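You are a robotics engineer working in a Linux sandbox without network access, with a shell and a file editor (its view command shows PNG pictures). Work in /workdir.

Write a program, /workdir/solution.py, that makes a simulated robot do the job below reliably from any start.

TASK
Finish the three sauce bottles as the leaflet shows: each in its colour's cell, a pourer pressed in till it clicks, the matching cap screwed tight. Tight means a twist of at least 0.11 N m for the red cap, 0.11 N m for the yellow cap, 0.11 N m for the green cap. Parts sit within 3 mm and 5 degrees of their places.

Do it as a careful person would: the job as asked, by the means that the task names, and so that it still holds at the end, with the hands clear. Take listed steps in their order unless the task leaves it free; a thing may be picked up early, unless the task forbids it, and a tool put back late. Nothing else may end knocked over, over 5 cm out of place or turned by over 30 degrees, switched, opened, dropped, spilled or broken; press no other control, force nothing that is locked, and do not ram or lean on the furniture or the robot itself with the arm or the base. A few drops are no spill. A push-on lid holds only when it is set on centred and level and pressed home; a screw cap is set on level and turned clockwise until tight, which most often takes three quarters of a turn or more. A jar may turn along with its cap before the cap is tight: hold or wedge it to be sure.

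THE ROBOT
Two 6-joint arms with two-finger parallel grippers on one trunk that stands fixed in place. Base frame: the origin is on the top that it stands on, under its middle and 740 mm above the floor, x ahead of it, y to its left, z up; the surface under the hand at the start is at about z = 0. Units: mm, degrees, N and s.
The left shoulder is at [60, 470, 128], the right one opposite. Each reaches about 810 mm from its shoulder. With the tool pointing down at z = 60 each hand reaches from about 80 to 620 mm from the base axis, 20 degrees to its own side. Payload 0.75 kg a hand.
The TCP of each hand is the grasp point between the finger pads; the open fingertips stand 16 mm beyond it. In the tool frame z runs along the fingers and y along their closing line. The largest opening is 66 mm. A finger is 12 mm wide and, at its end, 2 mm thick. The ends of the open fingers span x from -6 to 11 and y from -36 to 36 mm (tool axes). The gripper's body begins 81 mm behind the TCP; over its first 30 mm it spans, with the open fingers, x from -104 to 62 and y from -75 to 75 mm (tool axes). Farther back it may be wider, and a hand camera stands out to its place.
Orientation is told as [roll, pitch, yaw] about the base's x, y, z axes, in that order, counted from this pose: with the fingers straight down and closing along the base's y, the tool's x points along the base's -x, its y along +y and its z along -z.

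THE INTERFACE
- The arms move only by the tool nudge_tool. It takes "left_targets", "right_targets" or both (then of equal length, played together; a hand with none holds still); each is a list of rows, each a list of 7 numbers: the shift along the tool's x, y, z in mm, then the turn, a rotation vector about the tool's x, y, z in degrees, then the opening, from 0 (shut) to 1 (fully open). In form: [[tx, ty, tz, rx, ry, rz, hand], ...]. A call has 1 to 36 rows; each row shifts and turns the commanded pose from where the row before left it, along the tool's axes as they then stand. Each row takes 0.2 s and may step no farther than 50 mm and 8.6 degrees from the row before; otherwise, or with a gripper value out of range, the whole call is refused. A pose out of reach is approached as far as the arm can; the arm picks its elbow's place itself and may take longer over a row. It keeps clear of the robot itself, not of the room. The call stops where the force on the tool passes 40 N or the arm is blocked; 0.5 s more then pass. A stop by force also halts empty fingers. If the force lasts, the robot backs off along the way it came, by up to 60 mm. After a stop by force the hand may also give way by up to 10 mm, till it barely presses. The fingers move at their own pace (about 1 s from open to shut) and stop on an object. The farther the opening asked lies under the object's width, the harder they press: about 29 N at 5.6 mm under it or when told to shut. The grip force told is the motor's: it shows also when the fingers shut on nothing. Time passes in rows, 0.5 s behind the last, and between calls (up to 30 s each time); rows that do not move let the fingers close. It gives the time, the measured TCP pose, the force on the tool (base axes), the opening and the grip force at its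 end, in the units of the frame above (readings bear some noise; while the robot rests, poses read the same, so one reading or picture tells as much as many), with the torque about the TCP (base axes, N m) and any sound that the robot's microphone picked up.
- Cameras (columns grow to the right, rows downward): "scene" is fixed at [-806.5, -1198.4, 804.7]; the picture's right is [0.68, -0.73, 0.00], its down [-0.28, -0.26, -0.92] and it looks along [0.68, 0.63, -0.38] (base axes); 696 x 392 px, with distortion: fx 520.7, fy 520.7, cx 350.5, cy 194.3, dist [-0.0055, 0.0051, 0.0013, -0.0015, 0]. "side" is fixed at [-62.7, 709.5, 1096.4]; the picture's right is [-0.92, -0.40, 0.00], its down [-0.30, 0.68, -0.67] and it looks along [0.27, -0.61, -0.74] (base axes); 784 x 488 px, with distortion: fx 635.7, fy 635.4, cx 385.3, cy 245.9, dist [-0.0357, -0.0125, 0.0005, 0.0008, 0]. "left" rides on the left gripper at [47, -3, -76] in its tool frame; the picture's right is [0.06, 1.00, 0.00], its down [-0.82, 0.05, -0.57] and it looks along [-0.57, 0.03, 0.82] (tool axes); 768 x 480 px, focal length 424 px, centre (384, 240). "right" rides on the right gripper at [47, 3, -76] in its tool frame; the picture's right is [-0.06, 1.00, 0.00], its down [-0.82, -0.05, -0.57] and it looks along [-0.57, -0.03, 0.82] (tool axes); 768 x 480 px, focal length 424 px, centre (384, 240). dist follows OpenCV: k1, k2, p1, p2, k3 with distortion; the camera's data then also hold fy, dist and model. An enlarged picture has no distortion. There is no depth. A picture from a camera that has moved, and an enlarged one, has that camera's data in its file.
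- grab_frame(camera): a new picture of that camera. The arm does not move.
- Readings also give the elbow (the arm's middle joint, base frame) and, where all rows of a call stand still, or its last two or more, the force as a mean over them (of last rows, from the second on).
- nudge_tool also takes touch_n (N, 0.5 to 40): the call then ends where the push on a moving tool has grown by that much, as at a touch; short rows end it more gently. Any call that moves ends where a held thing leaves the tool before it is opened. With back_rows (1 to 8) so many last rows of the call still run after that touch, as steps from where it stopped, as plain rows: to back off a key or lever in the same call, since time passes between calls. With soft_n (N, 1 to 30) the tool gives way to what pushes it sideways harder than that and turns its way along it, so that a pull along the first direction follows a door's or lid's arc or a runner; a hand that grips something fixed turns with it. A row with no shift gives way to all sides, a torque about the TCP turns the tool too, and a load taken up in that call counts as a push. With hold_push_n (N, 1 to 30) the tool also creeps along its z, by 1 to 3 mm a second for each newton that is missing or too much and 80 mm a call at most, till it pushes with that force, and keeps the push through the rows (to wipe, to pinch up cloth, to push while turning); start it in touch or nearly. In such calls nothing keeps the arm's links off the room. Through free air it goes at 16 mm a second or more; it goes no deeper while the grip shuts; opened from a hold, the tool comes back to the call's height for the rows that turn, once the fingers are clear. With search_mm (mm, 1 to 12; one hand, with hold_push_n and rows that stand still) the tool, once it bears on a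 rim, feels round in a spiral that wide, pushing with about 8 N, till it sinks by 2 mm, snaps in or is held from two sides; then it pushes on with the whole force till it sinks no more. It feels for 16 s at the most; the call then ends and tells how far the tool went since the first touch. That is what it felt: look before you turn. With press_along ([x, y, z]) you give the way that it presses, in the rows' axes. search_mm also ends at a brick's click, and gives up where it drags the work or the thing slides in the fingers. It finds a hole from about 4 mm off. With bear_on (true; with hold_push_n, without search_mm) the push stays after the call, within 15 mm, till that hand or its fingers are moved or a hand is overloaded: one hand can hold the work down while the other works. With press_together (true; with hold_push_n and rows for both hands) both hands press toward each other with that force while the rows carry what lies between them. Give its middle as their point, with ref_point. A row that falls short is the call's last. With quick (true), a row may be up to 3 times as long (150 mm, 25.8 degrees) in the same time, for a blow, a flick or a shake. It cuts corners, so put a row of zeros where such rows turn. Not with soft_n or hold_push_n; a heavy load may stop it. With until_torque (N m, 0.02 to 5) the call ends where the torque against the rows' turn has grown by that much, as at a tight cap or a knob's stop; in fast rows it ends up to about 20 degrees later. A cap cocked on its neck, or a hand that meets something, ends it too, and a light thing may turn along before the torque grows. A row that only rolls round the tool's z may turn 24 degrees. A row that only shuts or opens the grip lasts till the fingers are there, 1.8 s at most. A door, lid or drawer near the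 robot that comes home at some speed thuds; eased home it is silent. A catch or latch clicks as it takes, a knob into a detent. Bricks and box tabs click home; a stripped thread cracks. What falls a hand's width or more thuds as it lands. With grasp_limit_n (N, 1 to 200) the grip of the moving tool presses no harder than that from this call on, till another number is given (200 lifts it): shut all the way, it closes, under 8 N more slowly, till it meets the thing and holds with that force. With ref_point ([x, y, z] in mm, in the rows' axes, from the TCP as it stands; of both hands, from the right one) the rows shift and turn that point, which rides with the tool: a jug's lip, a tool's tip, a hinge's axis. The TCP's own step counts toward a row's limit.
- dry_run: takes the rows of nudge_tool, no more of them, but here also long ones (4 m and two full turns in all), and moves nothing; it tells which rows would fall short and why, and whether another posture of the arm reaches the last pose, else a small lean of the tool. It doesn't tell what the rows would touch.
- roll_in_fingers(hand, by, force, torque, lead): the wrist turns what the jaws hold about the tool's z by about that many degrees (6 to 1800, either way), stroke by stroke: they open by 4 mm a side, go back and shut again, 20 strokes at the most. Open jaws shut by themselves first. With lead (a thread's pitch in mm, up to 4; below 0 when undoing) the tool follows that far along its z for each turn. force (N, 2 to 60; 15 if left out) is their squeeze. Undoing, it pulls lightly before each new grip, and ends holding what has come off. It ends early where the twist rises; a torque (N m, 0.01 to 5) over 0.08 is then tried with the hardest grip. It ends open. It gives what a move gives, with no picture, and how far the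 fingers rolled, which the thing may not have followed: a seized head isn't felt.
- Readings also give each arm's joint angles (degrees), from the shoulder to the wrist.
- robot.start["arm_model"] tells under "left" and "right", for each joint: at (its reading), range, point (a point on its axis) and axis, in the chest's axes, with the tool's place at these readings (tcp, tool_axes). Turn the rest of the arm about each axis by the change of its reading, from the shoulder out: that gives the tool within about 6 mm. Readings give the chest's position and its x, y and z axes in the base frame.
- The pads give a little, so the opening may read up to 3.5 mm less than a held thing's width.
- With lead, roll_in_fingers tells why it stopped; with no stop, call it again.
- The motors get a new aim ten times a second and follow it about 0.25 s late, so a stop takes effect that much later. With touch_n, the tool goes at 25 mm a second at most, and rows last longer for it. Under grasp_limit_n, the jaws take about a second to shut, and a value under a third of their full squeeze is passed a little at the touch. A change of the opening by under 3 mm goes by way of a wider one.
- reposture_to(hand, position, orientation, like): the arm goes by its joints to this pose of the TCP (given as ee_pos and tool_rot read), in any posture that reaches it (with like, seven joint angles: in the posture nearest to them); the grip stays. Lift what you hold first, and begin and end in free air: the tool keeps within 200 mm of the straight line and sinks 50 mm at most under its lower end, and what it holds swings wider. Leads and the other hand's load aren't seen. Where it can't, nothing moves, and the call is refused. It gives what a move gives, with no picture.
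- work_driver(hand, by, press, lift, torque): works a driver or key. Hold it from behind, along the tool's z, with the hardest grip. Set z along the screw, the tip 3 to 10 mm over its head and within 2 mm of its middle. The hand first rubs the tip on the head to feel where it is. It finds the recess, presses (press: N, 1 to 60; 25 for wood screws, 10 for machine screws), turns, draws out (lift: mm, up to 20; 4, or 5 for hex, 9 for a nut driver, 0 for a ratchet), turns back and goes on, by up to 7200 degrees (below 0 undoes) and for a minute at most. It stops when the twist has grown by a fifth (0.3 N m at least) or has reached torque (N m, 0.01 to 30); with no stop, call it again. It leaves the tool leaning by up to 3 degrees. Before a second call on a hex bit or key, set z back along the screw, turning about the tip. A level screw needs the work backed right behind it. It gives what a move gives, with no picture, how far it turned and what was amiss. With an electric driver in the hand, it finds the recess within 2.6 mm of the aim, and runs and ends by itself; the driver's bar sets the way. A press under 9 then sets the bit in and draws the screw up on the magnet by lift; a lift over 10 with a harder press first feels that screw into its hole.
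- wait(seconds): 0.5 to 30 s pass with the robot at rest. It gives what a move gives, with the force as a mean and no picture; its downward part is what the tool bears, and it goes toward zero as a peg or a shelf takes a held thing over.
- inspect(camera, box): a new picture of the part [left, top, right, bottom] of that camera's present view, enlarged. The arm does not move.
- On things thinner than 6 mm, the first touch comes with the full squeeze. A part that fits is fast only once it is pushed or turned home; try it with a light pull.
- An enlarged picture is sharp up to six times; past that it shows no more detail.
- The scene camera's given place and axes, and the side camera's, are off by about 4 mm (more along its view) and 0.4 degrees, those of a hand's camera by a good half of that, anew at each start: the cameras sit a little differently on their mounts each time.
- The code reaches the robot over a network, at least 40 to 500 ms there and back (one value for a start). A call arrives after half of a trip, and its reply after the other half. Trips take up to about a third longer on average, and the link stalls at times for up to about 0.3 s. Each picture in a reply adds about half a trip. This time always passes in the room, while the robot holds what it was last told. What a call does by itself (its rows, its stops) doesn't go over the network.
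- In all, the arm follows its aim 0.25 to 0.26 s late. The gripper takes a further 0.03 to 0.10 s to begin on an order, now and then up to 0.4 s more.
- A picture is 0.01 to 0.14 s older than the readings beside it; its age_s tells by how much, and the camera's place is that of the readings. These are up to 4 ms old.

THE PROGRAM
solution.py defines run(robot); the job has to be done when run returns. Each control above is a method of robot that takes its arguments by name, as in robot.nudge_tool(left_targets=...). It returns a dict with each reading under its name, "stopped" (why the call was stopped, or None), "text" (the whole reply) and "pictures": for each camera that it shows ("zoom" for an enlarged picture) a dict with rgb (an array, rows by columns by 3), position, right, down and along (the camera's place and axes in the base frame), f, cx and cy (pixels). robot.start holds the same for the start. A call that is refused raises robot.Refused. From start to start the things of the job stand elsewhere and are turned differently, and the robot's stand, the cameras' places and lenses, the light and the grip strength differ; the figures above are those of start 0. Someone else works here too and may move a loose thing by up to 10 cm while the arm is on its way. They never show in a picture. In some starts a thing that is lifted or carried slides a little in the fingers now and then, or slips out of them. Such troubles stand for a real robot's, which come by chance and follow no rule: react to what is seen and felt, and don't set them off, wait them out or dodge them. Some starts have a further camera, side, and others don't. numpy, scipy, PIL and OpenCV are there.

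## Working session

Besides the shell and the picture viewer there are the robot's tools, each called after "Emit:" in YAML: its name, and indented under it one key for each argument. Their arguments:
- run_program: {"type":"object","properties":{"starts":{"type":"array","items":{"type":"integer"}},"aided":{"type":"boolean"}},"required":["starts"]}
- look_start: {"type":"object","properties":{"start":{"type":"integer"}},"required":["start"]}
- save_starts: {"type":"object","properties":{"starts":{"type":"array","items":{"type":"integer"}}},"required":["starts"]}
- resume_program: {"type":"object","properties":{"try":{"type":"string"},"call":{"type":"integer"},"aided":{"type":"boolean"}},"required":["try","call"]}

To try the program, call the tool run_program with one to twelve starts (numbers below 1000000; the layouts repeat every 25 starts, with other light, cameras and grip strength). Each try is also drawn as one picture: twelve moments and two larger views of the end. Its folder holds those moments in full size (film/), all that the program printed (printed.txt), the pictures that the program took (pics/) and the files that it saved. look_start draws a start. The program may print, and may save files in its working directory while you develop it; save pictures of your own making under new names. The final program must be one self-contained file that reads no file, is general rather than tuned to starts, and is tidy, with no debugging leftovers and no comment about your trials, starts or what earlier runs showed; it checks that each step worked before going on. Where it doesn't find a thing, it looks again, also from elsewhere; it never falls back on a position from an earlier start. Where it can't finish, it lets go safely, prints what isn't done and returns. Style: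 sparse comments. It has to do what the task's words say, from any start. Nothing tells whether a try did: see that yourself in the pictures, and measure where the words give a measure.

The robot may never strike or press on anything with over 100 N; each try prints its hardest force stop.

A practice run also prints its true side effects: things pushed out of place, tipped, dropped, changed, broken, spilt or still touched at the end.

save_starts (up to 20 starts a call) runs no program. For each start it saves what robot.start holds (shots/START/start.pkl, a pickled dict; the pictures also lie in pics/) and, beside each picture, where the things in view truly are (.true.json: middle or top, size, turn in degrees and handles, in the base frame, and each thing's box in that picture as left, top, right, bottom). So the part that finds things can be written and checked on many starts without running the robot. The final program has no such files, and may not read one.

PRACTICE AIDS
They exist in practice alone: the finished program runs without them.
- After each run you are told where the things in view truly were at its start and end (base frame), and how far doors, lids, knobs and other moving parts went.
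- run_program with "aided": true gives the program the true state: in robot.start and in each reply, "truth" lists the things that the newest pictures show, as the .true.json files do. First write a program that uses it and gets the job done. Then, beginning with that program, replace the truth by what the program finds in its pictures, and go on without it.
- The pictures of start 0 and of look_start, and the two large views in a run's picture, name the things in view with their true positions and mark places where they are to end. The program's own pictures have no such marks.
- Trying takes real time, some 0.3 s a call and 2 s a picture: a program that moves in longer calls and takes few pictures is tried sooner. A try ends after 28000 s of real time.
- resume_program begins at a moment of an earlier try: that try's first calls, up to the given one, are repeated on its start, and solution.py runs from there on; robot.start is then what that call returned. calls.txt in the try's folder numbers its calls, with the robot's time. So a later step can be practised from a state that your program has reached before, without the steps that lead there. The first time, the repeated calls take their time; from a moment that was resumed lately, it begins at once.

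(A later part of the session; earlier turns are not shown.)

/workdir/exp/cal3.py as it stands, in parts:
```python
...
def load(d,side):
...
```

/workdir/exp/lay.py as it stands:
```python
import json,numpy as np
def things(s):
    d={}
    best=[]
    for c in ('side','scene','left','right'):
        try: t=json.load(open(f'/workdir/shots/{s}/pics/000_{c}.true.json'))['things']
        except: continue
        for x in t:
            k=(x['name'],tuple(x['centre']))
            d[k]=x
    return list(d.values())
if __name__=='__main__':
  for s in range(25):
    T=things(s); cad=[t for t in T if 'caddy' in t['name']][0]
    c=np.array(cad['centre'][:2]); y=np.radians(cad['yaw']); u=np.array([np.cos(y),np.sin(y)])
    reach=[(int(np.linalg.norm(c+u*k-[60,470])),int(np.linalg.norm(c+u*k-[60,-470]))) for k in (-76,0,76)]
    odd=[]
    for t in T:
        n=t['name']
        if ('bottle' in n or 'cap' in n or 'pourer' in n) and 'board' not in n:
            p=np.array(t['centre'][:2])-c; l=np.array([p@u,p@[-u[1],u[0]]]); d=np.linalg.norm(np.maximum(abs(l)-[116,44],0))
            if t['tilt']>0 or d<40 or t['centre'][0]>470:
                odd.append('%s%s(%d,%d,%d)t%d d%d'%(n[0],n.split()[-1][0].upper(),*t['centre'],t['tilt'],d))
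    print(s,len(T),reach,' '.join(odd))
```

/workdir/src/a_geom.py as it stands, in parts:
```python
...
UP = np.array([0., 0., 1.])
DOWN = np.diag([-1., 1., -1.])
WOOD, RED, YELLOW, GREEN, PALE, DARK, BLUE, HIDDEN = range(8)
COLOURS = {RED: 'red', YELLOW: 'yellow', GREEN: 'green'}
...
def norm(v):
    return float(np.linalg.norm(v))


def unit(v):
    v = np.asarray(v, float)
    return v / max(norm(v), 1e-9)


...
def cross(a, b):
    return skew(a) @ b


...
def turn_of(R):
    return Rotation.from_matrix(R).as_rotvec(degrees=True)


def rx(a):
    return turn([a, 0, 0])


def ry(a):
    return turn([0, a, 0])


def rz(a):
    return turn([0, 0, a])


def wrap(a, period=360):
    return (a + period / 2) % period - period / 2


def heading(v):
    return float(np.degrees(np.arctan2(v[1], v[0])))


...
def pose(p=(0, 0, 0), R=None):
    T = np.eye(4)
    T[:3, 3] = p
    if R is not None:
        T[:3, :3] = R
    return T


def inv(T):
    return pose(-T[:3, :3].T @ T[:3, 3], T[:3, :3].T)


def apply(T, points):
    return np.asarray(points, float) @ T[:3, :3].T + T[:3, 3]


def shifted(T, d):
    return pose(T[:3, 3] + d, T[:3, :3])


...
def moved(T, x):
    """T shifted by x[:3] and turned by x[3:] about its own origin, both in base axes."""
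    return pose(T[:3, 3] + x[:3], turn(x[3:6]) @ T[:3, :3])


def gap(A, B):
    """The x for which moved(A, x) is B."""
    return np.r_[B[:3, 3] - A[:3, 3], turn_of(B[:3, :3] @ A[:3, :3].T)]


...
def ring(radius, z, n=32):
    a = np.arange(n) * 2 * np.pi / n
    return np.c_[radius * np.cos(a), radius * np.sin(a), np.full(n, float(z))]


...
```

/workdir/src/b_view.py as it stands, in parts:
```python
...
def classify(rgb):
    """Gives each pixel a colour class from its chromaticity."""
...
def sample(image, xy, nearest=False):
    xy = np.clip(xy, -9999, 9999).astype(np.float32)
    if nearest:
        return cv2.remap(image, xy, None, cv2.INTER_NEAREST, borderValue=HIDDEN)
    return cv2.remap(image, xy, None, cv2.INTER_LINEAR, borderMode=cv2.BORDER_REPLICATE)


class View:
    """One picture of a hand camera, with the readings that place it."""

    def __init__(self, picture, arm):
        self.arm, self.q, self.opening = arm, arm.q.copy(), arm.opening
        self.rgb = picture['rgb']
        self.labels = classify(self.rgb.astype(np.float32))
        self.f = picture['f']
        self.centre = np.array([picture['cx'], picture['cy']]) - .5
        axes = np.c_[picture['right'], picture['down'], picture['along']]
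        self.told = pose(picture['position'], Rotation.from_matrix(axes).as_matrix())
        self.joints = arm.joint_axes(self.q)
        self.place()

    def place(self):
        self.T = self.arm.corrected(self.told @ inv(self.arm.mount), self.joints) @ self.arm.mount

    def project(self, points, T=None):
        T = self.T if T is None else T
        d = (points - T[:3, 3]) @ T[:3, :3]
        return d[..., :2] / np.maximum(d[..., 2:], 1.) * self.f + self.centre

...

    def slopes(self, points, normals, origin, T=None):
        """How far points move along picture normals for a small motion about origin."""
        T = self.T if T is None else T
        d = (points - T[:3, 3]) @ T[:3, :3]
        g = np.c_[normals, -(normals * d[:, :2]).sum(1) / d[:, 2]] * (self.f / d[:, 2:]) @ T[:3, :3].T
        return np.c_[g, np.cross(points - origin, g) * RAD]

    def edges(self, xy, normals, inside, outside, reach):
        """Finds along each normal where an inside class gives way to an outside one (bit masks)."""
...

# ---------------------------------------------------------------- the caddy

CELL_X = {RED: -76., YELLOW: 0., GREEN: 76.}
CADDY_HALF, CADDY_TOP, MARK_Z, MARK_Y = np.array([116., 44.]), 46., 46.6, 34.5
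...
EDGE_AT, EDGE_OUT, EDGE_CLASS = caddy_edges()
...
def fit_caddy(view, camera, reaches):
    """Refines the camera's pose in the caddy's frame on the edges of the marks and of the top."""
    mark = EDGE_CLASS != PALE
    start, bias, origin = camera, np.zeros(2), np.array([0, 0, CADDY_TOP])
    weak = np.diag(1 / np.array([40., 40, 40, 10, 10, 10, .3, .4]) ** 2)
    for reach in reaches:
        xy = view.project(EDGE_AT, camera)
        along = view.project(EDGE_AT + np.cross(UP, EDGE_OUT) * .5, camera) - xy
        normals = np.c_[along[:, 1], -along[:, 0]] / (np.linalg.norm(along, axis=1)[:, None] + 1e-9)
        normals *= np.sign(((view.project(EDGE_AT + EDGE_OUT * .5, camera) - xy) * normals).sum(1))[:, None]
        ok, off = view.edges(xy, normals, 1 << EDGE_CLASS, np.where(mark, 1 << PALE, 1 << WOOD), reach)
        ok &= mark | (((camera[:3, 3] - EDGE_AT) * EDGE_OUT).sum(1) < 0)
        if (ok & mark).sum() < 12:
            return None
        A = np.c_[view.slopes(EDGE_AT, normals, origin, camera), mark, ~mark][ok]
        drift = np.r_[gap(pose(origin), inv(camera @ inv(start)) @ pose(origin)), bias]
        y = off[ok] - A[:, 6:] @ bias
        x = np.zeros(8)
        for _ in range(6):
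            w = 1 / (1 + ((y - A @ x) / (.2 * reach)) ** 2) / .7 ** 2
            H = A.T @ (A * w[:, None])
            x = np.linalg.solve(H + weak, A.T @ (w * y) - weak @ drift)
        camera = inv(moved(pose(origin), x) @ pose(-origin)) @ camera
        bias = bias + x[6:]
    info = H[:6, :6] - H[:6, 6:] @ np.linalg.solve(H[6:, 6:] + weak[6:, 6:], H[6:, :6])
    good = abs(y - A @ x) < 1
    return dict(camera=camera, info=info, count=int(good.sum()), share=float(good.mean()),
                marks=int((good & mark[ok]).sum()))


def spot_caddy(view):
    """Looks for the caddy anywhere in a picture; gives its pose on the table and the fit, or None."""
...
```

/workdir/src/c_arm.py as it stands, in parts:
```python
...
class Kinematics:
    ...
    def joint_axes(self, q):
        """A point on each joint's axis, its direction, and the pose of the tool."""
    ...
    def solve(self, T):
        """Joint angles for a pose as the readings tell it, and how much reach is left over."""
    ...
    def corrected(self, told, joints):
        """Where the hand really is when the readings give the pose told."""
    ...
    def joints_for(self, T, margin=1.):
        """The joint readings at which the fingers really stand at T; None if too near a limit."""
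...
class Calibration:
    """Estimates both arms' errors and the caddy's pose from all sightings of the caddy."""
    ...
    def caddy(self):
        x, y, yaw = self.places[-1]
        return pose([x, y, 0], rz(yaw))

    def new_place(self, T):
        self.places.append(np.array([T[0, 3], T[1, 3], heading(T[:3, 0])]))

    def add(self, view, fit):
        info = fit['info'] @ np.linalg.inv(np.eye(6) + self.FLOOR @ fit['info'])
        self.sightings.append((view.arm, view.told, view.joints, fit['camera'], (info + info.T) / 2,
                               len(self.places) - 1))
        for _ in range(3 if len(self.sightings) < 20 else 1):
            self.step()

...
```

View /workdir/v/a.png

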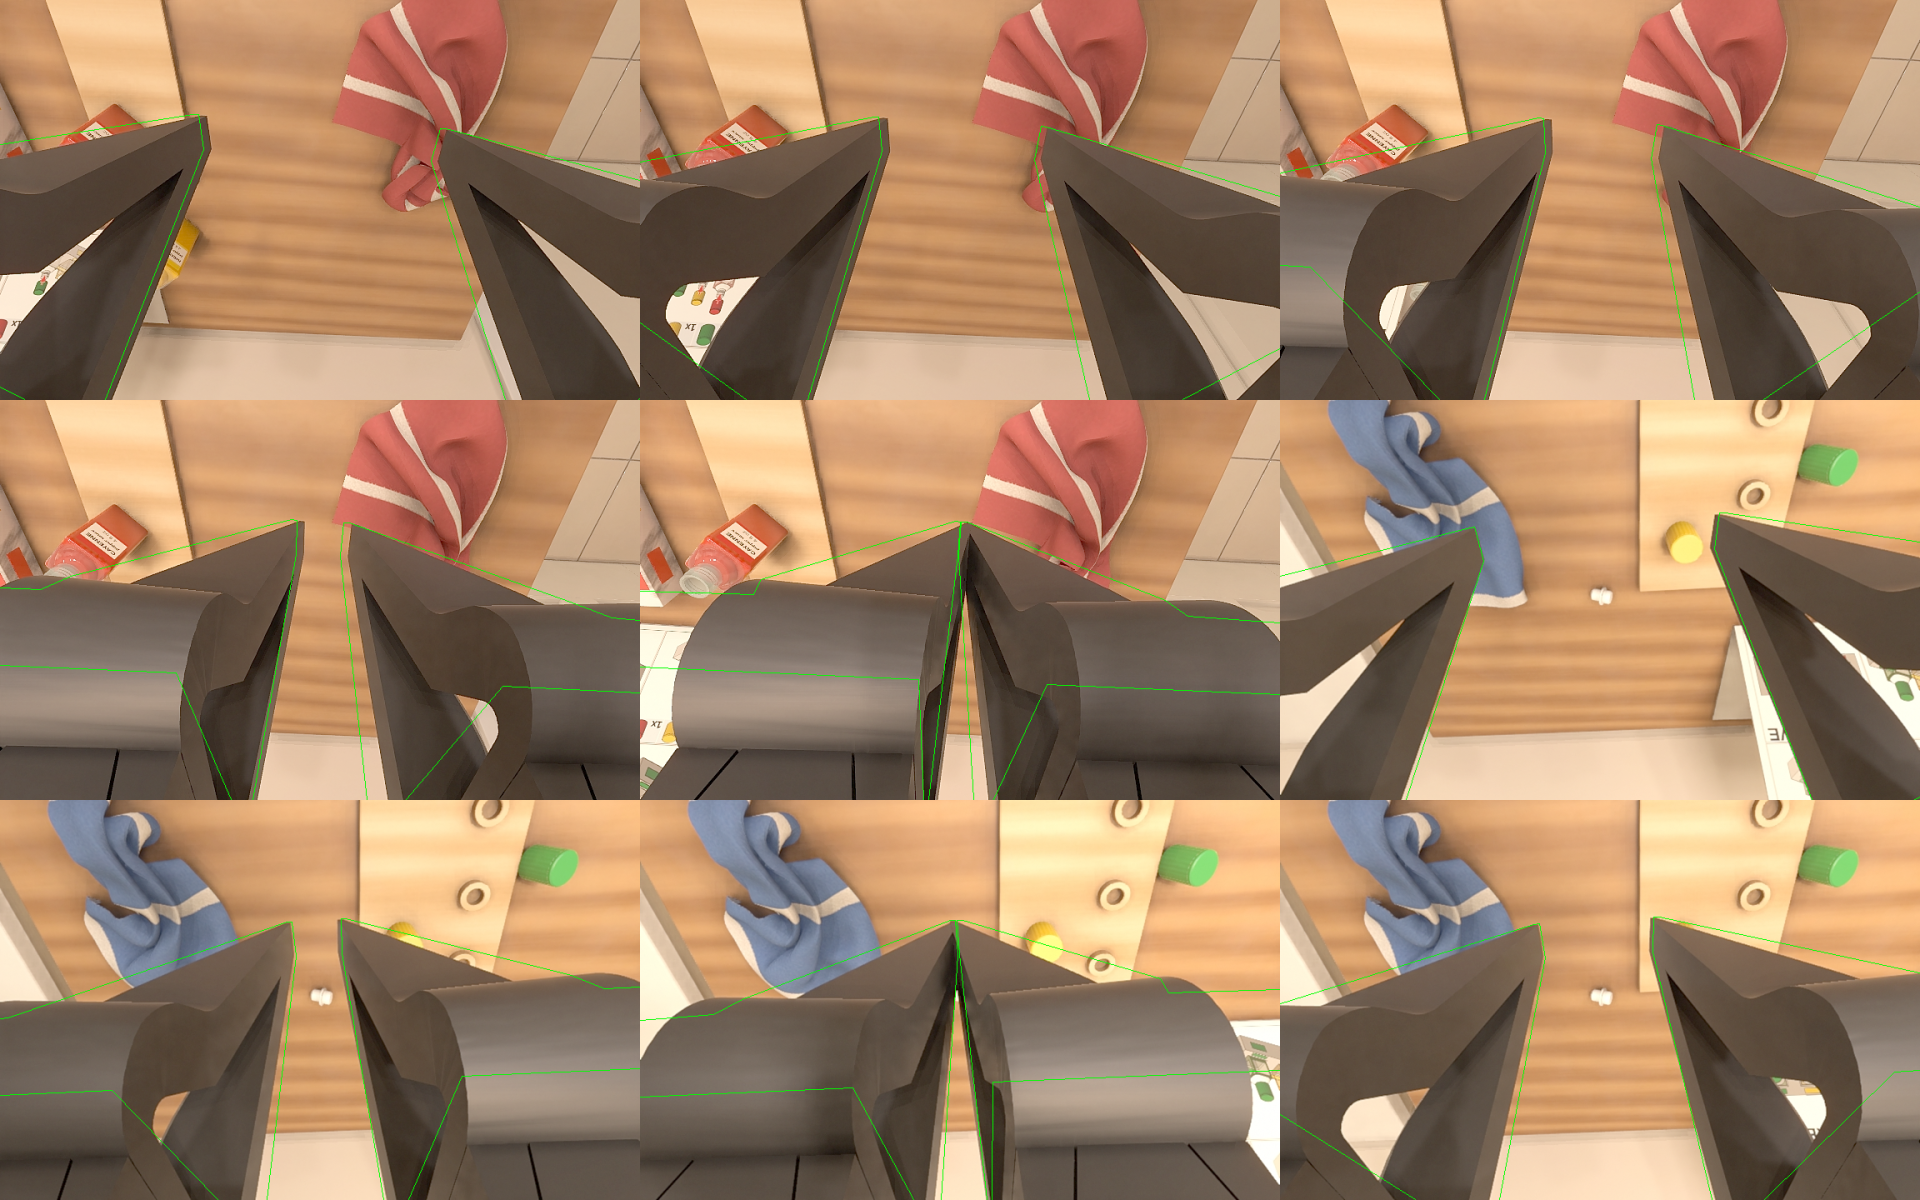

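```bash
cd /workdir; export OMP_NUM_THREADS=1; python3 - <<'E'
import re
s=open('src/b_view.py').read()
s=s.replace('''        self.arm, self.q, self.opening = arm, arm.q.copy(), arm.opening
        self.rgb = picture['rgb']
        self.labels = classify(self.rgb.astype(np.float32))
        self.f = picture['f']
        self.centre = np.array([picture['cx'], picture['cy']]) - .5
        axes = np.c_[picture['right'], picture['down'], picture['along']]
        self.told = pose(picture['position'], Rotation.from_matrix(axes).as_matrix())
        self.joints = arm.joint_axes(self.q)
        self.place()

    def place(self):
        self.T = self.arm.corrected(self.told @ inv(self.arm.mount), self.joints) @ self.arm.mount
''','''        self.arm, self.opening = arm, arm.opening
        self.rgb, self.f = picture['rgb'], picture['f']
        self.centre = np.array([picture['cx'], picture['cy']]) - .5
        self.told, self.joints = camera_pose(picture), arm.joint_axes(arm.q)
        self.place()
        self.sort_pixels()

    def place(self):
        self.T = self.arm.corrected(self.told @ inv(self.arm.mount), self.joints) @ self.arm.mount

    @property
    def tool(self):
        return self.T @ inv(self.arm.mount) @ self.arm.fingers

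    def sort_pixels(self):
        self.labels = classify(self.rgb.astype(np.float32))
        for side in (-1, 1):
            outline = apply(self.tool, (FINGER_OUTLINE + [0, self.opening / 2, 0]) * [1, side, 1])
            outline = [self.project(outline).round().astype(np.int32)]
            cv2.fillPoly(self.labels, outline, HIDDEN)
            cv2.polylines(self.labels, outline, True, HIDDEN, 5)
''')
s=s.replace('''class View:''','''def camera_pose(picture):
    axes = np.c_[picture['right'], picture['down'], picture['along']]
    return pose(picture['position'], Rotation.from_matrix(axes).as_matrix())


# One finger as the hand camera sees it; y counts outward from its pad.
FINGER_OUTLINE = np.array([(9, 0, 15.7), (-1.4, 0, 15.7), (-23, 4.4, -49), (0, 70, -62), (29.5, 70, -47),
                           (29.5, 18, -47), (17.8, 27, -38), (9, 1.5, 15.7)])


class View:''')
s=s.replace('''# ---------------------------------------------------------------- the caddy''','''def find_fingers(views):
    """Where the fingers stand in the frame that the camera is taken to ride in."""
    view, grey = views[0], np.log(np.mean([v.rgb.mean(2) for v in views], 0).astype(np.float32) + 20)
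    camera, shift = view.arm.mount, np.zeros(3)
    lines = [(0, 1, .2, .8, (0, -1, 0)), (7, 6, .02, .3, (1, 0, 0)), (1, 2, .03, .2, (0, -1, 0))]
    points, along, out = [], [], []
    for side, (i, j, t0, t1, away) in itertools.product((-1, 1), lines):
        a, b = (FINGER_OUTLINE[[i, j]] + [0, FULL_OPEN / 2, 0]) * [1, side, 1]
        for t in np.linspace(t0, t1, 12):
            points.append(a + t * (b - a))
            along.append(unit(b - a))
            out.append(np.multiply(away, [1, side, 1]))
    for reach in (24, 16, 8, 4, 3):
        P = points + shift
        xy, normals = view.normals(P, np.array(along), np.array(out), camera)
        steps = np.arange(-reach, reach + .1, .25)
        line = sample(grey, xy[:, None] + normals[:, None] * steps[:, None])
        off = steps[ndimage.gaussian_filter1d(line, 3, 1, order=1).argmax(1)]
        A, x = view.slopes(P, normals, P, camera)[:, :3], np.zeros(3)
        for _ in range(8):
            w = 1 / (1 + ((off - A @ x) / (.2 * reach)) ** 2)
            x = np.linalg.solve(A.T @ (A * w[:, None]) + np.eye(3), A.T @ (w * off))
        shift += x
    return pose(shift) if (abs(off - A @ x) < 1.5).mean() > .6 else np.eye(4)


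# ---------------------------------------------------------------- the caddy''')
s=s.replace('''    def slopes(self''','''    def normals(self, points, along, out, T=None):
        """The pixels of points on edges, and the edges' normals there, pointing the way of out."""
        xy = self.project(points, T)
        along = self.project(points + along * .5, T) - xy
        normals = np.c_[along[:, 1], -along[:, 0]] / (np.linalg.norm(along, axis=1)[:, None] + 1e-9)
        return xy, normals * np.sign(((self.project(points + out * .5, T) - xy) * normals).sum(1))[:, None]

    def slopes(self''')
s=s.replace('''        xy = view.project(EDGE_AT, camera)
        along = view.project(EDGE_AT + np.cross(UP, EDGE_OUT) * .5, camera) - xy
        normals = np.c_[along[:, 1], -along[:, 0]] / (np.linalg.norm(along, axis=1)[:, None] + 1e-9)
        normals *= np.sign(((view.project(EDGE_AT + EDGE_OUT * .5, camera) - xy) * normals).sum(1))[:, None]
''','''        xy, normals = view.normals(EDGE_AT, np.cross(UP, EDGE_OUT), EDGE_OUT, camera)
''')
open('src/b_view.py','w').write(s)
E
cat > src/d_move.py <<'E'
class Arm(Kinematics):
    """Moves one arm. The joints stick within a band about their command, so the command leads them."""

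    def __init__(self, side, rig, start):
        super().__init__(side, start)
        self.rig, self.bias, self.grip = rig, np.zeros(3), 1.
        self.band = np.array([[-.25, -1.4, -.5, -.2, -.3, -.2], [.25, .6, .5, .2, .3, .2]])
        self.read(start)
        self.command = self.told.copy()
        camera = camera_pose(start['pictures'][side])
        self.mount = pose([46.95, 2.7 * self.sign, -75.6], self.told[:3, :3].T @ camera[:3, :3])

    def read(self, reply):
        R = Rotation.from_euler('xyz', reply[self.side + '_tool_rot'], degrees=True).as_matrix() @ DOWN
        self.told = pose(reply[self.side + '_ee_pos'] - self.bias, R)
        self.q = self.solve(self.told)[0]
        self.opening = reply[self.side + '_finger_gap']
        self.force = np.array(reply[self.side + '_force'], float)

    @property
    def tool(self):
        return self.corrected(self.told, self.joint_axes(self.q)) @ self.fingers

    @property
    def lag(self):
        return wrap(self.solve(self.command)[0] - self.q)

    def look(self):
        view = View(self.rig.robot.grab_frame(camera=self.side)['pictures'][self.side], self)
        step = .3 * (self.told[:3, 3] - (view.told @ inv(self.mount))[:3, 3])
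        self.bias, self.told = self.bias + step, shifted(self.told, -step)
        self.q = self.solve(self.told)[0]
        return view

    def play(self, aims, grip=None, rest=0, **options):
        """Leads the command through poses, one row each unless the step is too long."""
        self.grip = self.grip if grip is None else float(np.clip(grip / FULL_OPEN, 0, 1))
        path = [self.command]
        for aim in aims:
            first, d = path[-1], gap(path[-1], aim)
            n = int(max(norm(d[:3]) // 48, norm(d[3:]) // 8.4)) + 1
            path += [moved(first, d * (k + 1) / n) for k in range(n)]
        path += path[-1:] * rest
        while True:
            steps = [inv(a) @ b for a, b in zip(path[:36], path[1:37])]
            rows = [[*D[:3, 3].tolist(), *turn_of(D[:3, :3]).tolist(), self.grip] for D in steps]
            reply = self.rig.call('nudge_tool', **{self.side + '_targets': rows}, **options)
            path = path[len(rows):]
            self.command = path[0]
            if reply['stopped'] or 'hold_push_n' in options:
                self.command = self.told.copy()
            if reply['stopped'] or len(path) == 1:
                return reply

    def follow(self, qs, **options):
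        """Goes through joint angles, a row each."""
        lag, last, aims = self.lag, self.q, []
        for q in qs:
            lag = np.clip(lag + 3 * (q - last), np.minimum(self.band[0], lag), np.maximum(self.band[1], lag))
            aims.append(self.joint_axes(q + lag)[2])
            last = q
        return self.play(aims, **options)

    def swing_to(self, qs, step=40., **options):
        """Goes straight in joint space through each of qs."""
        path = [self.q]
        for q in qs:
            first = path[-1]
            tips = [self.joint_axes(first + (q - first) * t)[2] for t in np.linspace(0, 1, 7)]
            length = sum(max(norm(d[:3]) / step, norm(d[3:]) / 7.5) for d in map(gap, tips, tips[1:]))
            n = int(length) + 1
            path += [first + (q - first) * (k + 1) / n for k in range(n)]
        return self.follow(path[1:], **options)

    def line(self, T, step=10., **options):
        """Goes straight to T, or as far as the arm reaches."""
        first = self.tool
        d = gap(first, T)
        n = int(max(norm(d[:3]) / step, norm(d[3:]) / 6)) + 1
        qs = [self.joints_for(moved(first, d * (k + 1) / n), 0) for k in range(n)]
        return self.follow([q for q in qs if q is not None] or [self.q], **options)

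    def settle(self, T, across=.5, along=1.5, tries=8, point=(0, 0, 0), axis=UP):
        """Creeps up on T till a point of the tool is that near it, across and along axis."""
        goal, stuck = self.joints_for(T, 0), np.zeros(6)
        for k in range(tries + 1):
            tool = self.tool
            miss = apply(T, point) - apply(tool, point)
            near = norm(cross(miss, axis)) < across and abs(miss @ axis) < along and norm(gap(tool, T)[3:]) < 1
            if near or k == tries or goal is None:
                return near
            before, lag, e = self.q, self.lag, goal - self.q
            way = np.where(abs(e) > [.02, .04, .04, .06, .06, .2], np.sign(e), 0)
            edge = np.where(way > 0, self.band[1], self.band[0])
            push = np.maximum(way * lag + (stuck == way) * .08 * (self.band[1] - self.band[0]), way * edge * .9)
            self.play([self.joint_axes(np.where(way, goal + way * push, before + lag))[2]], rest=1)
            stuck = way * (way * (self.q - before) < .4 * abs(e))


E
cat > src/e_parts.py <<'E'
# ---------------------------------------------------------------- the parts

def lathe(*profile):
    return np.concatenate([ring(r, z) for r, z in profile])


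def rounded_box(half, corner, *levels):
    return np.concatenate([ring(corner, z, 12) + np.sign(ring(1, 0, 12) + 1e-6 * ring(1, 0, 12)[:, [1, 0, 2]] * [-1, 1, 0])
                           * [half - corner, half - corner, 0] for z in levels])


class Shape:
    """A part as convex pieces, each with its colour (None for the part's own); z runs up from its foot."""

    def __init__(self, name, height, radius, pieces):
        self.name, self.height, self.radius, self.pieces = name, height, radius, pieces
        self.middle = UP * height / 2


BOTTLE = Shape('bottle', 112., 21., [(rounded_box(20.8, 3, 1, 80), None), (lathe((10.7, 97), (10.7, 112)), PALE)])
POURER = Shape('pourer', 24., 10.2, [(lathe((6, 0), (7.3, 1.5), (7.3, 9)), PALE), (lathe((10.2, 9), (10.2, 11)), PALE),
                                     (lathe((6.5, 11), (6.5, 21.5), (4, 24)), PALE)])
CAP = Shape('cap', 35., 15.5, [(lathe((15.3, 0), (15.3, 33), (14, 35)), None)])


def outline(view, shape, colour, T, spacing=5.):
    """Points of a part's silhouette: their places, pixels, normals and colours."""
    hulls, found = [], []
    for points, own in shape.pieces:
        P = apply(T, points)
        if ((P - view.T[:3, 3]) @ view.T[:3, 2]).min() < 15:
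            return None
        xy = view.project(P)
        k = cv2.convexHull(xy.astype(np.float32), returnPoints=False)[:, 0]
        k = np.r_[k, k[0]]
        sides = np.diff(xy[k], axis=0)
        lengths = np.linalg.norm(sides, axis=1) + 1e-9
        normals = np.c_[sides[:, 1], -sides[:, 0]] / lengths[:, None]
        marks = np.r_[0, np.cumsum(lengths)]
        at = np.linspace(0, marks[-1], int(np.clip(marks[-1] / spacing, 12, 90)), endpoint=False) + .01
        i = np.searchsorted(marks, at) - 1
        P = P[k[i]] + ((at - marks[i]) / lengths[i])[:, None] * (P[k[i + 1]] - P[k[i]])
        hulls.append((normals, (normals * xy[k[:-1]]).sum(1)))
        found.append((P, view.project(P), normals[i], np.full(len(P), colour if own is None else own)))
    for j, (P, xy, normals, colours) in enumerate(found):
        free = np.ones(len(P), bool)
        for i, (n, c) in enumerate(hulls):
            if i != j:
                free &= ((xy + 2 * normals) @ n.T - c).max(1) > 0
        found[j] = P[free], xy[free], normals[free], colours[free]
    return [np.concatenate(column) for column in zip(*found)]


def fit_part(views, shape, colour, T, spread, reaches, lowest=-99.):
    """Refines a part's pose on its silhouettes; spread tells how far it may be off, in mm and degrees."""
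    middle = pose(shape.middle)
    start = T = T @ middle
    weak, bias = np.diag(1 / np.r_[spread, .3] ** 2), 0.
    for reach in reaches:
        rows, offs, shown = [], [], 0
        for view in views:
            edge = outline(view, shape, colour, T @ inv(middle))
            if edge is None:
                continue
            P, xy, normals, colours = edge
            scale = view.f / norm(T[:3, 3] - view.T[:3, 3])
            pixels = int(np.clip(reach * scale, 2, 30))
            ok, off = view.edges(xy, normals, 1 << colours, 127 & ~(1 << colours), pixels)
            clear = (sample(view.labels, (xy + normals * 4)[None], True)[0] != HIDDEN) & (P[:, 2] > lowest)
            clear &= sample(view.labels, (xy - normals * 4)[None], True)[0] != HIDDEN
            shown += clear.sum()
            ok &= clear
            rows.append(np.c_[view.slopes(P, normals, T[:3, 3]), np.ones(len(P)), np.full(len(P), pixels)][ok])
            offs.append(off[ok] - bias)
        if sum(map(len, offs)) < 10:
            return None
        A, y, x = np.concatenate(rows), np.concatenate(offs), np.zeros(7)
        A, width = A[:, :7], np.maximum(.25 * A[:, 7], .6)
        drift = np.r_[gap(start, T), bias]
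        for _ in range(6):
            w = 1 / (1 + ((y - A @ x) / width) ** 2) / (1 + width)
            H = A.T @ (A * w[:, None]) + weak
            x = np.linalg.solve(H, A.T @ (w * y) - weak @ drift)
        T, bias = moved(T, x), bias + x[6]
    good = abs(y - A @ x) < 1.2
    return dict(T=T @ inv(middle), count=int(good.sum()), share=good.sum() / max(shown, 1),
                spread=np.sqrt(np.diag(np.linalg.inv(H)))[:6], bias=bias)


E
cat > exp/f6.py <<'E'
import pickle,sys
for f in ('a_geom','b_view','c_arm','d_move'): exec(open(f'/workdir/src/{f}.py').read())
np.set_printoptions(linewidth=200,suppress=True,precision=2)
res=pickle.load(open('/workdir/exp/tips.pkl','rb'))
for side in ('left','right'):
    st=pickle.load(open(f'/workdir/shots/0/start.pkl','rb')); a=Arm(side,None,st); v=View(st['pictures'][side],a)
    r=np.array(res[side]); 
    for m,s in ((0,-1),(4,1)):
        xy=v.project((FINGER_OUTLINE+[0,33,0])*[1,s,1],a.mount)
        print(side,'top',heading(xy[6]-xy[7]),np.median([heading(x[m+2]-x[m]) for x in r]),'inner',heading(xy[2]-xy[1]),np.median([heading(x[m+3]-x[m+1]) for x in r]),'tip',heading(xy[1]-xy[0]),np.median([heading(x[m+1]-x[m]) for x in r]))
    S=[]
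    for s in range(40):
        st=pickle.load(open(f'/workdir/shots/{s}/start.pkl','rb')); a=Arm(side,None,st); S.append(find_fingers([View(st['pictures'][side],a)])[:3,3])
    S=np.array(S); ok=abs(S).sum(1)>0; print(ok.sum(),S[ok].mean(0),S[ok].std(0))
E
python3 exp/f6.py
```

```text
left top 166.33892733788073 167.69407776222405 inner 111.28255865995501 112.61391243590205 tip 81.96247537902542 81.34938375747907
left top 19.47974246289753 18.491261878857735 inner 72.64945655236922 71.59706922325786 tip 105.381487329432 105.52424171503812
40 [-0.31  0.   -0.13] [2.01 1.56 2.45]
right top 160.56148554193285 162.41800020821694 inner 107.42794282828447 108.91878317725414 tip 74.72810110294387 74.41659590576553
right top 13.698381876213208 12.120728738443255 inner 68.7879560293179 67.69182240053073 tip 98.14018944755901 98.51617238651689
40 [ 0.18 -0.44  0.01] [2.07 1.37 2.86]
```

```bash
cd /workdir; export OMP_NUM_THREADS=1; sed -i 's/(-23, 4.4, -49)/(-22.5, 5.3, -49)/; s/(17.8, 27, -38)/(19, 27, -38)/' src/b_view.py; python3 exp/f6.py
cat > exp/h2.py <<'E'
import pickle,time
np.set_printoptions(linewidth=200,suppress=True,precision=2)
class X:
    def __init__(s,robot):
        s.robot=robot; s.arms=[Arm('left',s,robot.start),Arm('right',s,robot.start)]; s.cal=Calibration(s.arms); s.views=[]; s.calls=[]; s.txt=open('out.txt','w'); s.n=0
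        s.truth=robot.start['truth']
    def p(s,*a): print('%3d'%s.n,*a,file=s.txt,flush=True)
    def call(s,name,**kw):
        before=[(a.q.copy(),a.solve(a.command)[0]) for a in s.arms]
        r=getattr(s.robot,name)(**kw); s.n+=1; s.last=r
        for a in s.arms: a.read(r)
        s.calls.append((name,kw,before,[a.q.copy() for a in s.arms],r['clock']))
        extra=[l for l in r['text'].split('\n') if not l.startswith(('left_','right_','clock','chest'))]
        if r['stopped'] or extra: s.p('  >>',name,r['stopped'],'|',' / '.join(extra)[:600])
        return r
    def go(s,a,T,**kw):
        q=a.joints_for(T,0)
        if q is None: s.p('unreachable',T[:3,3]); return None
        return a.swing_to([q],**kw)
    def look(s,a,tag='',cal=True):
        v=a.look(); v.tag=tag; s.n+=1
        if cal:
            f=spot_caddy(v)
            if f:
                if not s.cal.places: s.cal.new_place(f[0])
                e=gap(v.T@inv(f[1]['camera'])@pose([0,0,46]),s.cal.caddy@pose([0,0,46]))
                if tag!='cal': s.p('cal',a.side,tag,e,f[1]['count'])
                s.cal.add(v,f[1]); v.place()
        s.views.append(v); return v
    def show(s,views,shape,colour,T,name):
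        ims=[]
        for v in views:
            im=cv2.resize(v.rgb[...,::-1],None,fx=2,fy=2,interpolation=cv2.INTER_CUBIC); e=outline(v,shape,colour,T)
            if e:
                for p in e[1]: cv2.circle(im,(int((p[0]*2+.5)*16),int((p[1]*2+.5)*16)),20,(255,255,0),-1,16,4)
            ims.append(im)
        cv2.imwrite('z%03d_%s.jpg'%(s.n,name),np.hstack(ims))
    def save(s):
        out=[]
        for v in s.views:
            v.place(); out.append(dict(tag=v.tag,side=v.arm.side,T=v.T,f=v.f,centre=v.centre,opening=v.opening,png=cv2.imencode('.png',v.rgb[...,::-1])[1],tool=v.tool))
        pickle.dump((out,s.cal.caddy,s.calls),open('log.pkl','wb'))
    def thing(s,name,k=0):
        tr=s.truth; cad=[t for t in tr if 'caddy' in t['name']][0]
        t=[t for t in tr if name in t['name']][k]
        return np.array(t['centre'])+(s.cal.caddy[:3,3]-cad['centre'])*[1,1,0],t
    def viewpose(s,a,c,dist,yaw,tilt=0,roll=0,u=-.33):
        az=heading(c-a.shoulder)
        R=rz(az)@ry(-tilt)@rx(roll)@rz(yaw)@DOWN
        d=R@unit([u,0,.94]); return pose(c-d*dist-R@[47,0,-76],R)
    def park(s,a): s.go(a,pose([260,-a.sign*400,280],DOWN))
    def calibrate(s):
        c=np.array([t for t in s.truth if 'caddy' in t['name']][0]['centre'])+[0,0,23]
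        for a in s.arms: s.park(a)
        for a in s.arms:
            for dist,yaw,tilt,roll in ((290,0,10,0),(270,70,15,10),(300,30,35,-15),(280,-70,20,-10),(310,-30,5,12),(270,0,25,0)):
                if s.go(a,s.viewpose(a,c,dist,yaw,tilt,roll),rest=2): s.look(a,'cal')
            s.park(a)
            a.fingers=find_fingers([v for v in s.views if v.arm is a])
            s.p(a.side,'fingers',a.fingers[:3,3],'tool offset',a.errors[6:9],'bias',a.bias)
    def best(s,Ts):
        c=[(abs(q[5])*.05+norm(T[:3,3]-a.shoulder)*.1,i,a,T) for a in s.arms for i,T in enumerate(Ts) for q in [a.joints_for(T)] if q is not None]
        return min(c,key=lambda c:c[:2])[2:]
    def settle(s,a,T,tag,**kw):
        n=s.n; b=gap(T,a.tool); ok=a.settle(T,**kw); s.p('settle',tag,ok,s.n-n,'from',b,'to',gap(T,a.tool))
    def measure(s,a,shape,colour,T,name,dist=190,spread=(6,6,4,3,3,10),lowest=-99):
        c=apply(T,shape.middle+UP*(30 if shape is BOTTLE else 0)); vs=[]
        for yaw,tilt,roll in ((0,35,0),(0,10,20),(0,5,-15)):
            if s.go(a,s.viewpose(a,c,dist,yaw,tilt,roll),rest=2): vs.append(s.look(a,name))
        f=fit_part(vs,shape,colour,T,spread,(8,6,4,2,1,1),lowest); s.p('fit',name,gap(T,f['T']),f['count'],f['share'],f['spread'],f['bias']); s.show(vs,shape,colour,f['T'],name)
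        return f['T']
    def inhand(s,a,shape,colour,H,name):
        v=s.look(a,name+' held',False); f=fit_part([v],shape,colour,v.tool@H,(2,2,2,3,3,3),(4,3,2,1,1))
        if not f: s.p('no inhand fit'); return H
        H2=inv(v.tool)@f['T']; s.p('inhand',name,H2[:3,3],gap(H,H2),f['count'],f['share'],f['spread']); s.show([v],shape,colour,f['T'],name+'_held'); return H2
E
cat > exp/e3.py <<'E'
def run(robot):
    x=X(robot)
    try: work(x,robot)
    finally: x.save()
def work(x,robot):
    x.calibrate(); L,R=x.arms
    col=YELLOW; name=COLOURS[col]
    c,t=x.thing(name+' sauce'); T=pose(c-UP*56,rz(t['yaw']))
    T=x.measure(L,BOTTLE,col,T,'bottle',230)
    T=pose(T[:3,3],rz(heading(T[:3,0])))
    a,G=x.best([T@pose([0,0,70],rz(k*90)@DOWN) for k in range(4)])
    x.go(a,shifted(G,UP*110),grip=64); a.line(shifted(G,UP*65)); x.settle(a,shifted(G,UP*60),'pre',across=1.5,along=5)
    a.line(G); x.settle(a,G,'grasp',across=.8)
    a.play([],grip=0,rest=3); x.p('gap',a.opening); H=inv(a.tool)@T
    a.line(shifted(G,UP*130)); H=x.inhand(a,BOTTLE,col,H,'bottle')
    cell=x.cal.caddy@pose([CELL_X[col],0,CADDY_TOP])
    Gs=[cell@pose(R=rz(k*90))@inv(H) for k in range(4)]; G=min((g for g in Gs if a.joints_for(g) is not None),key=lambda g:abs(a.joints_for(g)[5]))
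    x.go(a,shifted(G,UP*70),step=30); a.line(shifted(G,UP*20)); x.settle(a,shifted(G,UP*15),'hover',across=1,along=5,point=H[:3,3]); H=x.inhand(a,BOTTLE,col,H,'bottle')
    x.settle(a,shifted(G,UP*4),'entry',point=H[:3,3])
    for z in (-4,-12,-20,-28,-34,-40,-46):
        a.line(shifted(G,UP*z),step=4); x.p('down',z,gap(G,a.tool),a.force)
    a.play([],grip=56,rest=2); a.line(shifted(G,UP*50)); a.play([],grip=66,rest=1)
    B=x.measure(a,BOTTLE,col,cell@pose([0,0,-37]),'incell',200,(2,2,3,1,1,2),48); x.p('in caddy',(inv(x.cal.caddy)@B)[:3,3]); x.park(a)
    # pourer
    k=int(np.argmin([norm(x.thing('pourer',i)[0]-[300,-250,0])+1000*x.thing('pourer',i)[1]['tilt'] for i in range(len([t for t in x.truth if 'pourer' in t['name']]))]))
    c,t=x.thing('pourer',k); a=R
    T=x.measure(a,POURER,PALE,pose(c-UP*12),'pourer',170); T=pose(T[:3,3])
    G=pose(T[:3,3]+UP*(11.8+15.7),rz(heading(T[:3,3]-a.shoulder))@DOWN)@pose([-3.5,0,0])
    x.go(a,shifted(G,UP*60),grip=30); a.line(shifted(G,UP*20)); x.settle(a,shifted(G,UP*15),'pre',across=1.5,along=5); x.settle(a,G,'grasp',across=.6,along=.8)
    a.play([],grip=0,rest=3); x.p('gap',a.opening); H=inv(a.tool)@T
    a.line(shifted(G,UP*160),step=20); H=x.inhand(a,POURER,PALE,H,'pourer')
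    M=apply(B,[0,0,112]); Rm=rz(heading(M-a.shoulder))@DOWN; G=pose(M-Rm@H[:3,3],Rm)
    x.go(a,shifted(G,UP*35)); x.settle(a,shifted(G,UP*15),'hover',across=1,along=4); H=x.inhand(a,POURER,PALE,H,'pourer')
    x.settle(a,shifted(G,UP*3),'entry',across=.4)
    for z in (-1,-4,-7):
        a.line(shifted(G,UP*z),step=2); x.p('down',z,gap(G,a.tool),a.force)
    for f in (5,12,20,30):
        r=a.play([],rest=8,hold_push_n=f); x.p('push',f,gap(G,a.tool),a.force,r.get('right_mean force'))
        if 'click' in r['text']: break
    a.play([],grip=30,rest=2); a.line(shifted(G,UP*40)); x.p('lag',a.lag); a.play([],grip=66,rest=1)
    x.measure(a,POURER,PALE,pose(M-UP*9),'seated',170)
    # cap
    x.park(a); c,t=x.thing(name+' cap')
    T=x.measure(a,CAP,col,pose(c-UP*17.5),'cap',180); T=pose(T[:3,3])
    G=pose(T[:3,3]+UP*(14+15.7),rz(heading(T[:3,3]-a.shoulder))@DOWN)
    x.go(a,shifted(G,UP*60),grip=50); a.line(shifted(G,UP*30)); x.settle(a,shifted(G,UP*25),'pre',across=1.5,along=5); x.settle(a,G,'grasp',across=.5,along=1.5)
    a.play([],grip=0,rest=3); x.p('gap',a.opening); H=inv(a.tool)@T
    a.line(shifted(G,UP*170),step=20); H=x.inhand(a,CAP,col,H,'cap')
    G=pose(M-Rm@H[:3,3],Rm)
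    x.go(a,shifted(G,UP*40)); x.settle(a,shifted(G,UP*25),'hover',across=1,along=4); H=x.inhand(a,CAP,col,H,'cap')
    x.settle(a,shifted(G,UP*8),'entry',across=.4)
    for z in (2,-2,-6,-10,-14):
        a.line(shifted(G,UP*z),step=2); x.p('down',z,gap(G,a.tool),a.force)
    r=a.play([],rest=8,hold_push_n=4); x.p('push',gap(G,a.tool),a.force)
    for i in range(3):
        r=x.call('roll_in_fingers',hand=a.side,by=720,force=15,torque=.16,lead=3); x.p('roll',gap(G,a.tool),a.opening,r['right_ft_torque'])
        if r['stopped'] or 'tight' in r['text'] or 'twist' in r['text']: break
    a.command=a.told.copy(); a.play([],grip=50,rest=1); a.line(shifted(a.tool,UP*50)); x.p('lag',a.lag); a.play([],grip=66,rest=1)
    x.measure(a,CAP,col,pose(M-UP*15),'screwed',170); x.park(a)
E
cat src/a_geom.py src/b_view.py src/c_arm.py src/d_move.py src/e_parts.py exp/h2.py exp/e3.py > solution.py
python3 - <<'E'
exec(open('/workdir/solution.py').read())
print(rounded_box(20.8,3,1)[:12])
import pickle
for s in (17,20,4,10):
    st=pickle.load(open(f'/workdir/shots/{s}/start.pkl','rb')); 
    exec(open('/workdir/exp/lay.py').read().split('if __name__')[0])
    print(s,[(t['name'][:8],t['centre'],t['tilt']) for t in things(s) if 'yellow' in t['name'] or 'pourer' in t['name'] or 'caddy' in t['name']])
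E
```

```text
left top 167.8482951549933 167.69407776222405 inner 112.47295982596917 112.61391243590205 tip 81.96247537902542 81.34938375747907
left top 18.025084395184233 18.491261878857735 inner 71.48163925815015 71.59706922325786 tip 105.381487329432 105.52424171503812
40 [-0.53 -0.   -0.14] [2.   1.56 2.45]
right top 162.01688662660544 162.41800020821694 inner 108.59453936233957 108.91878317725414 tip 74.72810110294387 74.41659590576553
right top 12.190095755100229 12.120728738443255 inner 67.59626091582132 67.69182240053073 tip 98.14018944755901 98.51617238651689
40 [-0.03 -0.44  0.01] [2.08 1.37 2.87]
[[ 20.8  17.8   1. ]
 [ 20.4  19.3   1. ]
 [ 19.3  20.4   1. ]
 [-17.8  20.8   1. ]
 [-19.3  20.4   1. ]
 [-20.4  19.3   1. ]
 [-20.8 -17.8   1. ]
 [-20.4 -19.3   1. ]
 [-19.3 -20.4   1. ]
 [ 17.8 -20.8   1. ]
 [ 19.3 -20.4   1. ]
 [ 20.4 -19.3   1. ]]
17 [('marble c', [330.0, -69.0, 23.0], 0), ('yellow s', [231.0, 295.0, 56.0], 0), ('white po', [307.0, -422.0, 12.0], 0), ('white po', [208.0, -268.0, 12.0], 0), ('yellow c', [323.0, -198.0, 18.0], 0), ('white po', [390.0, -178.0, 12.0], 0)]
20 [('marble c', [282.0, -74.0, 23.0], 0), ('yellow s', [388.0, 112.0, 56.0], 0), ('white po', [174.0, -116.0, 12.0], 0), ('white po', [402.0, -396.0, 12.0], 0), ('yellow c', [302.0, -403.0, 18.0], 0), ('white po', [294.0, -289.0, 22.0], 0)]
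4 [('marble c', [261.0, -10.0, 23.0], 0), ('yellow s', [249.0, 340.0, 66.0], 0), ('white po', [441.0, 22.0, 12.0], 0), ('white po', [427.0, 116.0, 12.0], 0), ('yellow c', [239.0, -286.0, 18.0], 0), ('white po', [283.0, -142.0, 22.0], 4)]
10 [('marble c', [386.0, 25.0, 23.0], 0), ('yellow s', [342.0, 243.0, 66.0], 0), ('white po', [408.0, -267.0, 22.0], 0), ('white po', [395.0, -218.0, 22.0], 0), ('yellow c', [184.0, -225.0, 18.0], 0), ('white po', [262.0, -22.0, 12.0], 0)]
```

Emit:
run_program:
  starts: [4]
  aided: true

```text
start 4: the program ran to its end; ended at 251 s after 164 calls; force stops 1, the hardest at 85 N; side effects: none; picture: runs/006_start4/film.png
truly, at the start (base frame, mm): marble caddy middle [261.0, -10.0, 23.0], turned -159.0 degrees; red sauce bottle middle [347.0, 141.0, 56.0], turned -119.0 degrees; yellow sauce bottle middle [249.0, 340.0, 66.0], turned -62.0 degrees; green sauce bottle middle [158.0, 241.0, 56.0], turned -30.0 degrees; white pourer middle [441.0, 22.0, 12.0], turned 136.0 degrees; red cap middle [382.0, -323.0, 18.0], turned -7.0 degrees; white pourer middle [427.0, 116.0, 12.0], turned -168.0 degrees; yellow cap middle [239.0, -286.0, 18.0], turned -90.0 degrees; white pourer middle [283.0, -142.0, 22.0], turned 72.0 degrees; green cap middle [515.0, -191.0, 18.0], turned 139.0 degrees; cap board middle [340.0, -190.0, 10.0], turned -90.0 degrees; pepper sauce leaflet middle [594.0, 84.0, 133.0], turned -85.0 degrees; bottle board middle [339.0, 304.0, 5.0], turned -91.0 degrees
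truly, at the end (base frame, mm): marble caddy middle [261.0, -10.0, 23.0], turned -159.0 degrees; red sauce bottle middle [347.0, 141.0, 56.0], turned -119.0 degrees; yellow sauce bottle middle [261.0, -10.0, 68.0], turned -70.0 degrees; green sauce bottle middle [158.0, 241.0, 56.0], turned -30.0 degrees; white pourer middle [441.0, 22.0, 12.0], turned 136.0 degrees; red cap middle [382.0, -323.0, 18.0], turned -7.0 degrees; white pourer middle [427.0, 116.0, 12.0], turned -168.0 degrees; yellow cap middle [261.0, -10.0, 131.0], turned 140.0 degrees; white pourer middle [283.0, -142.0, 22.0], turned 72.0 degrees; green cap middle [515.0, -191.0, 18.0], turned 139.0 degrees; blue dish cloth middle [331.0, -472.0, 19.0]; bottle board middle [339.0, 304.0, 5.0], turned -91.0 degrees; red napkin middle [351.0, 610.0, 13.0]; cap board middle [340.0, -190.0, 10.0], turned -90.0 degrees
truly, parts that move: white praline box lid flap turns from 90 (shut) to 0 (open) degrees: 0 at the start, 0 to 0 on the way, 0 at the end
```

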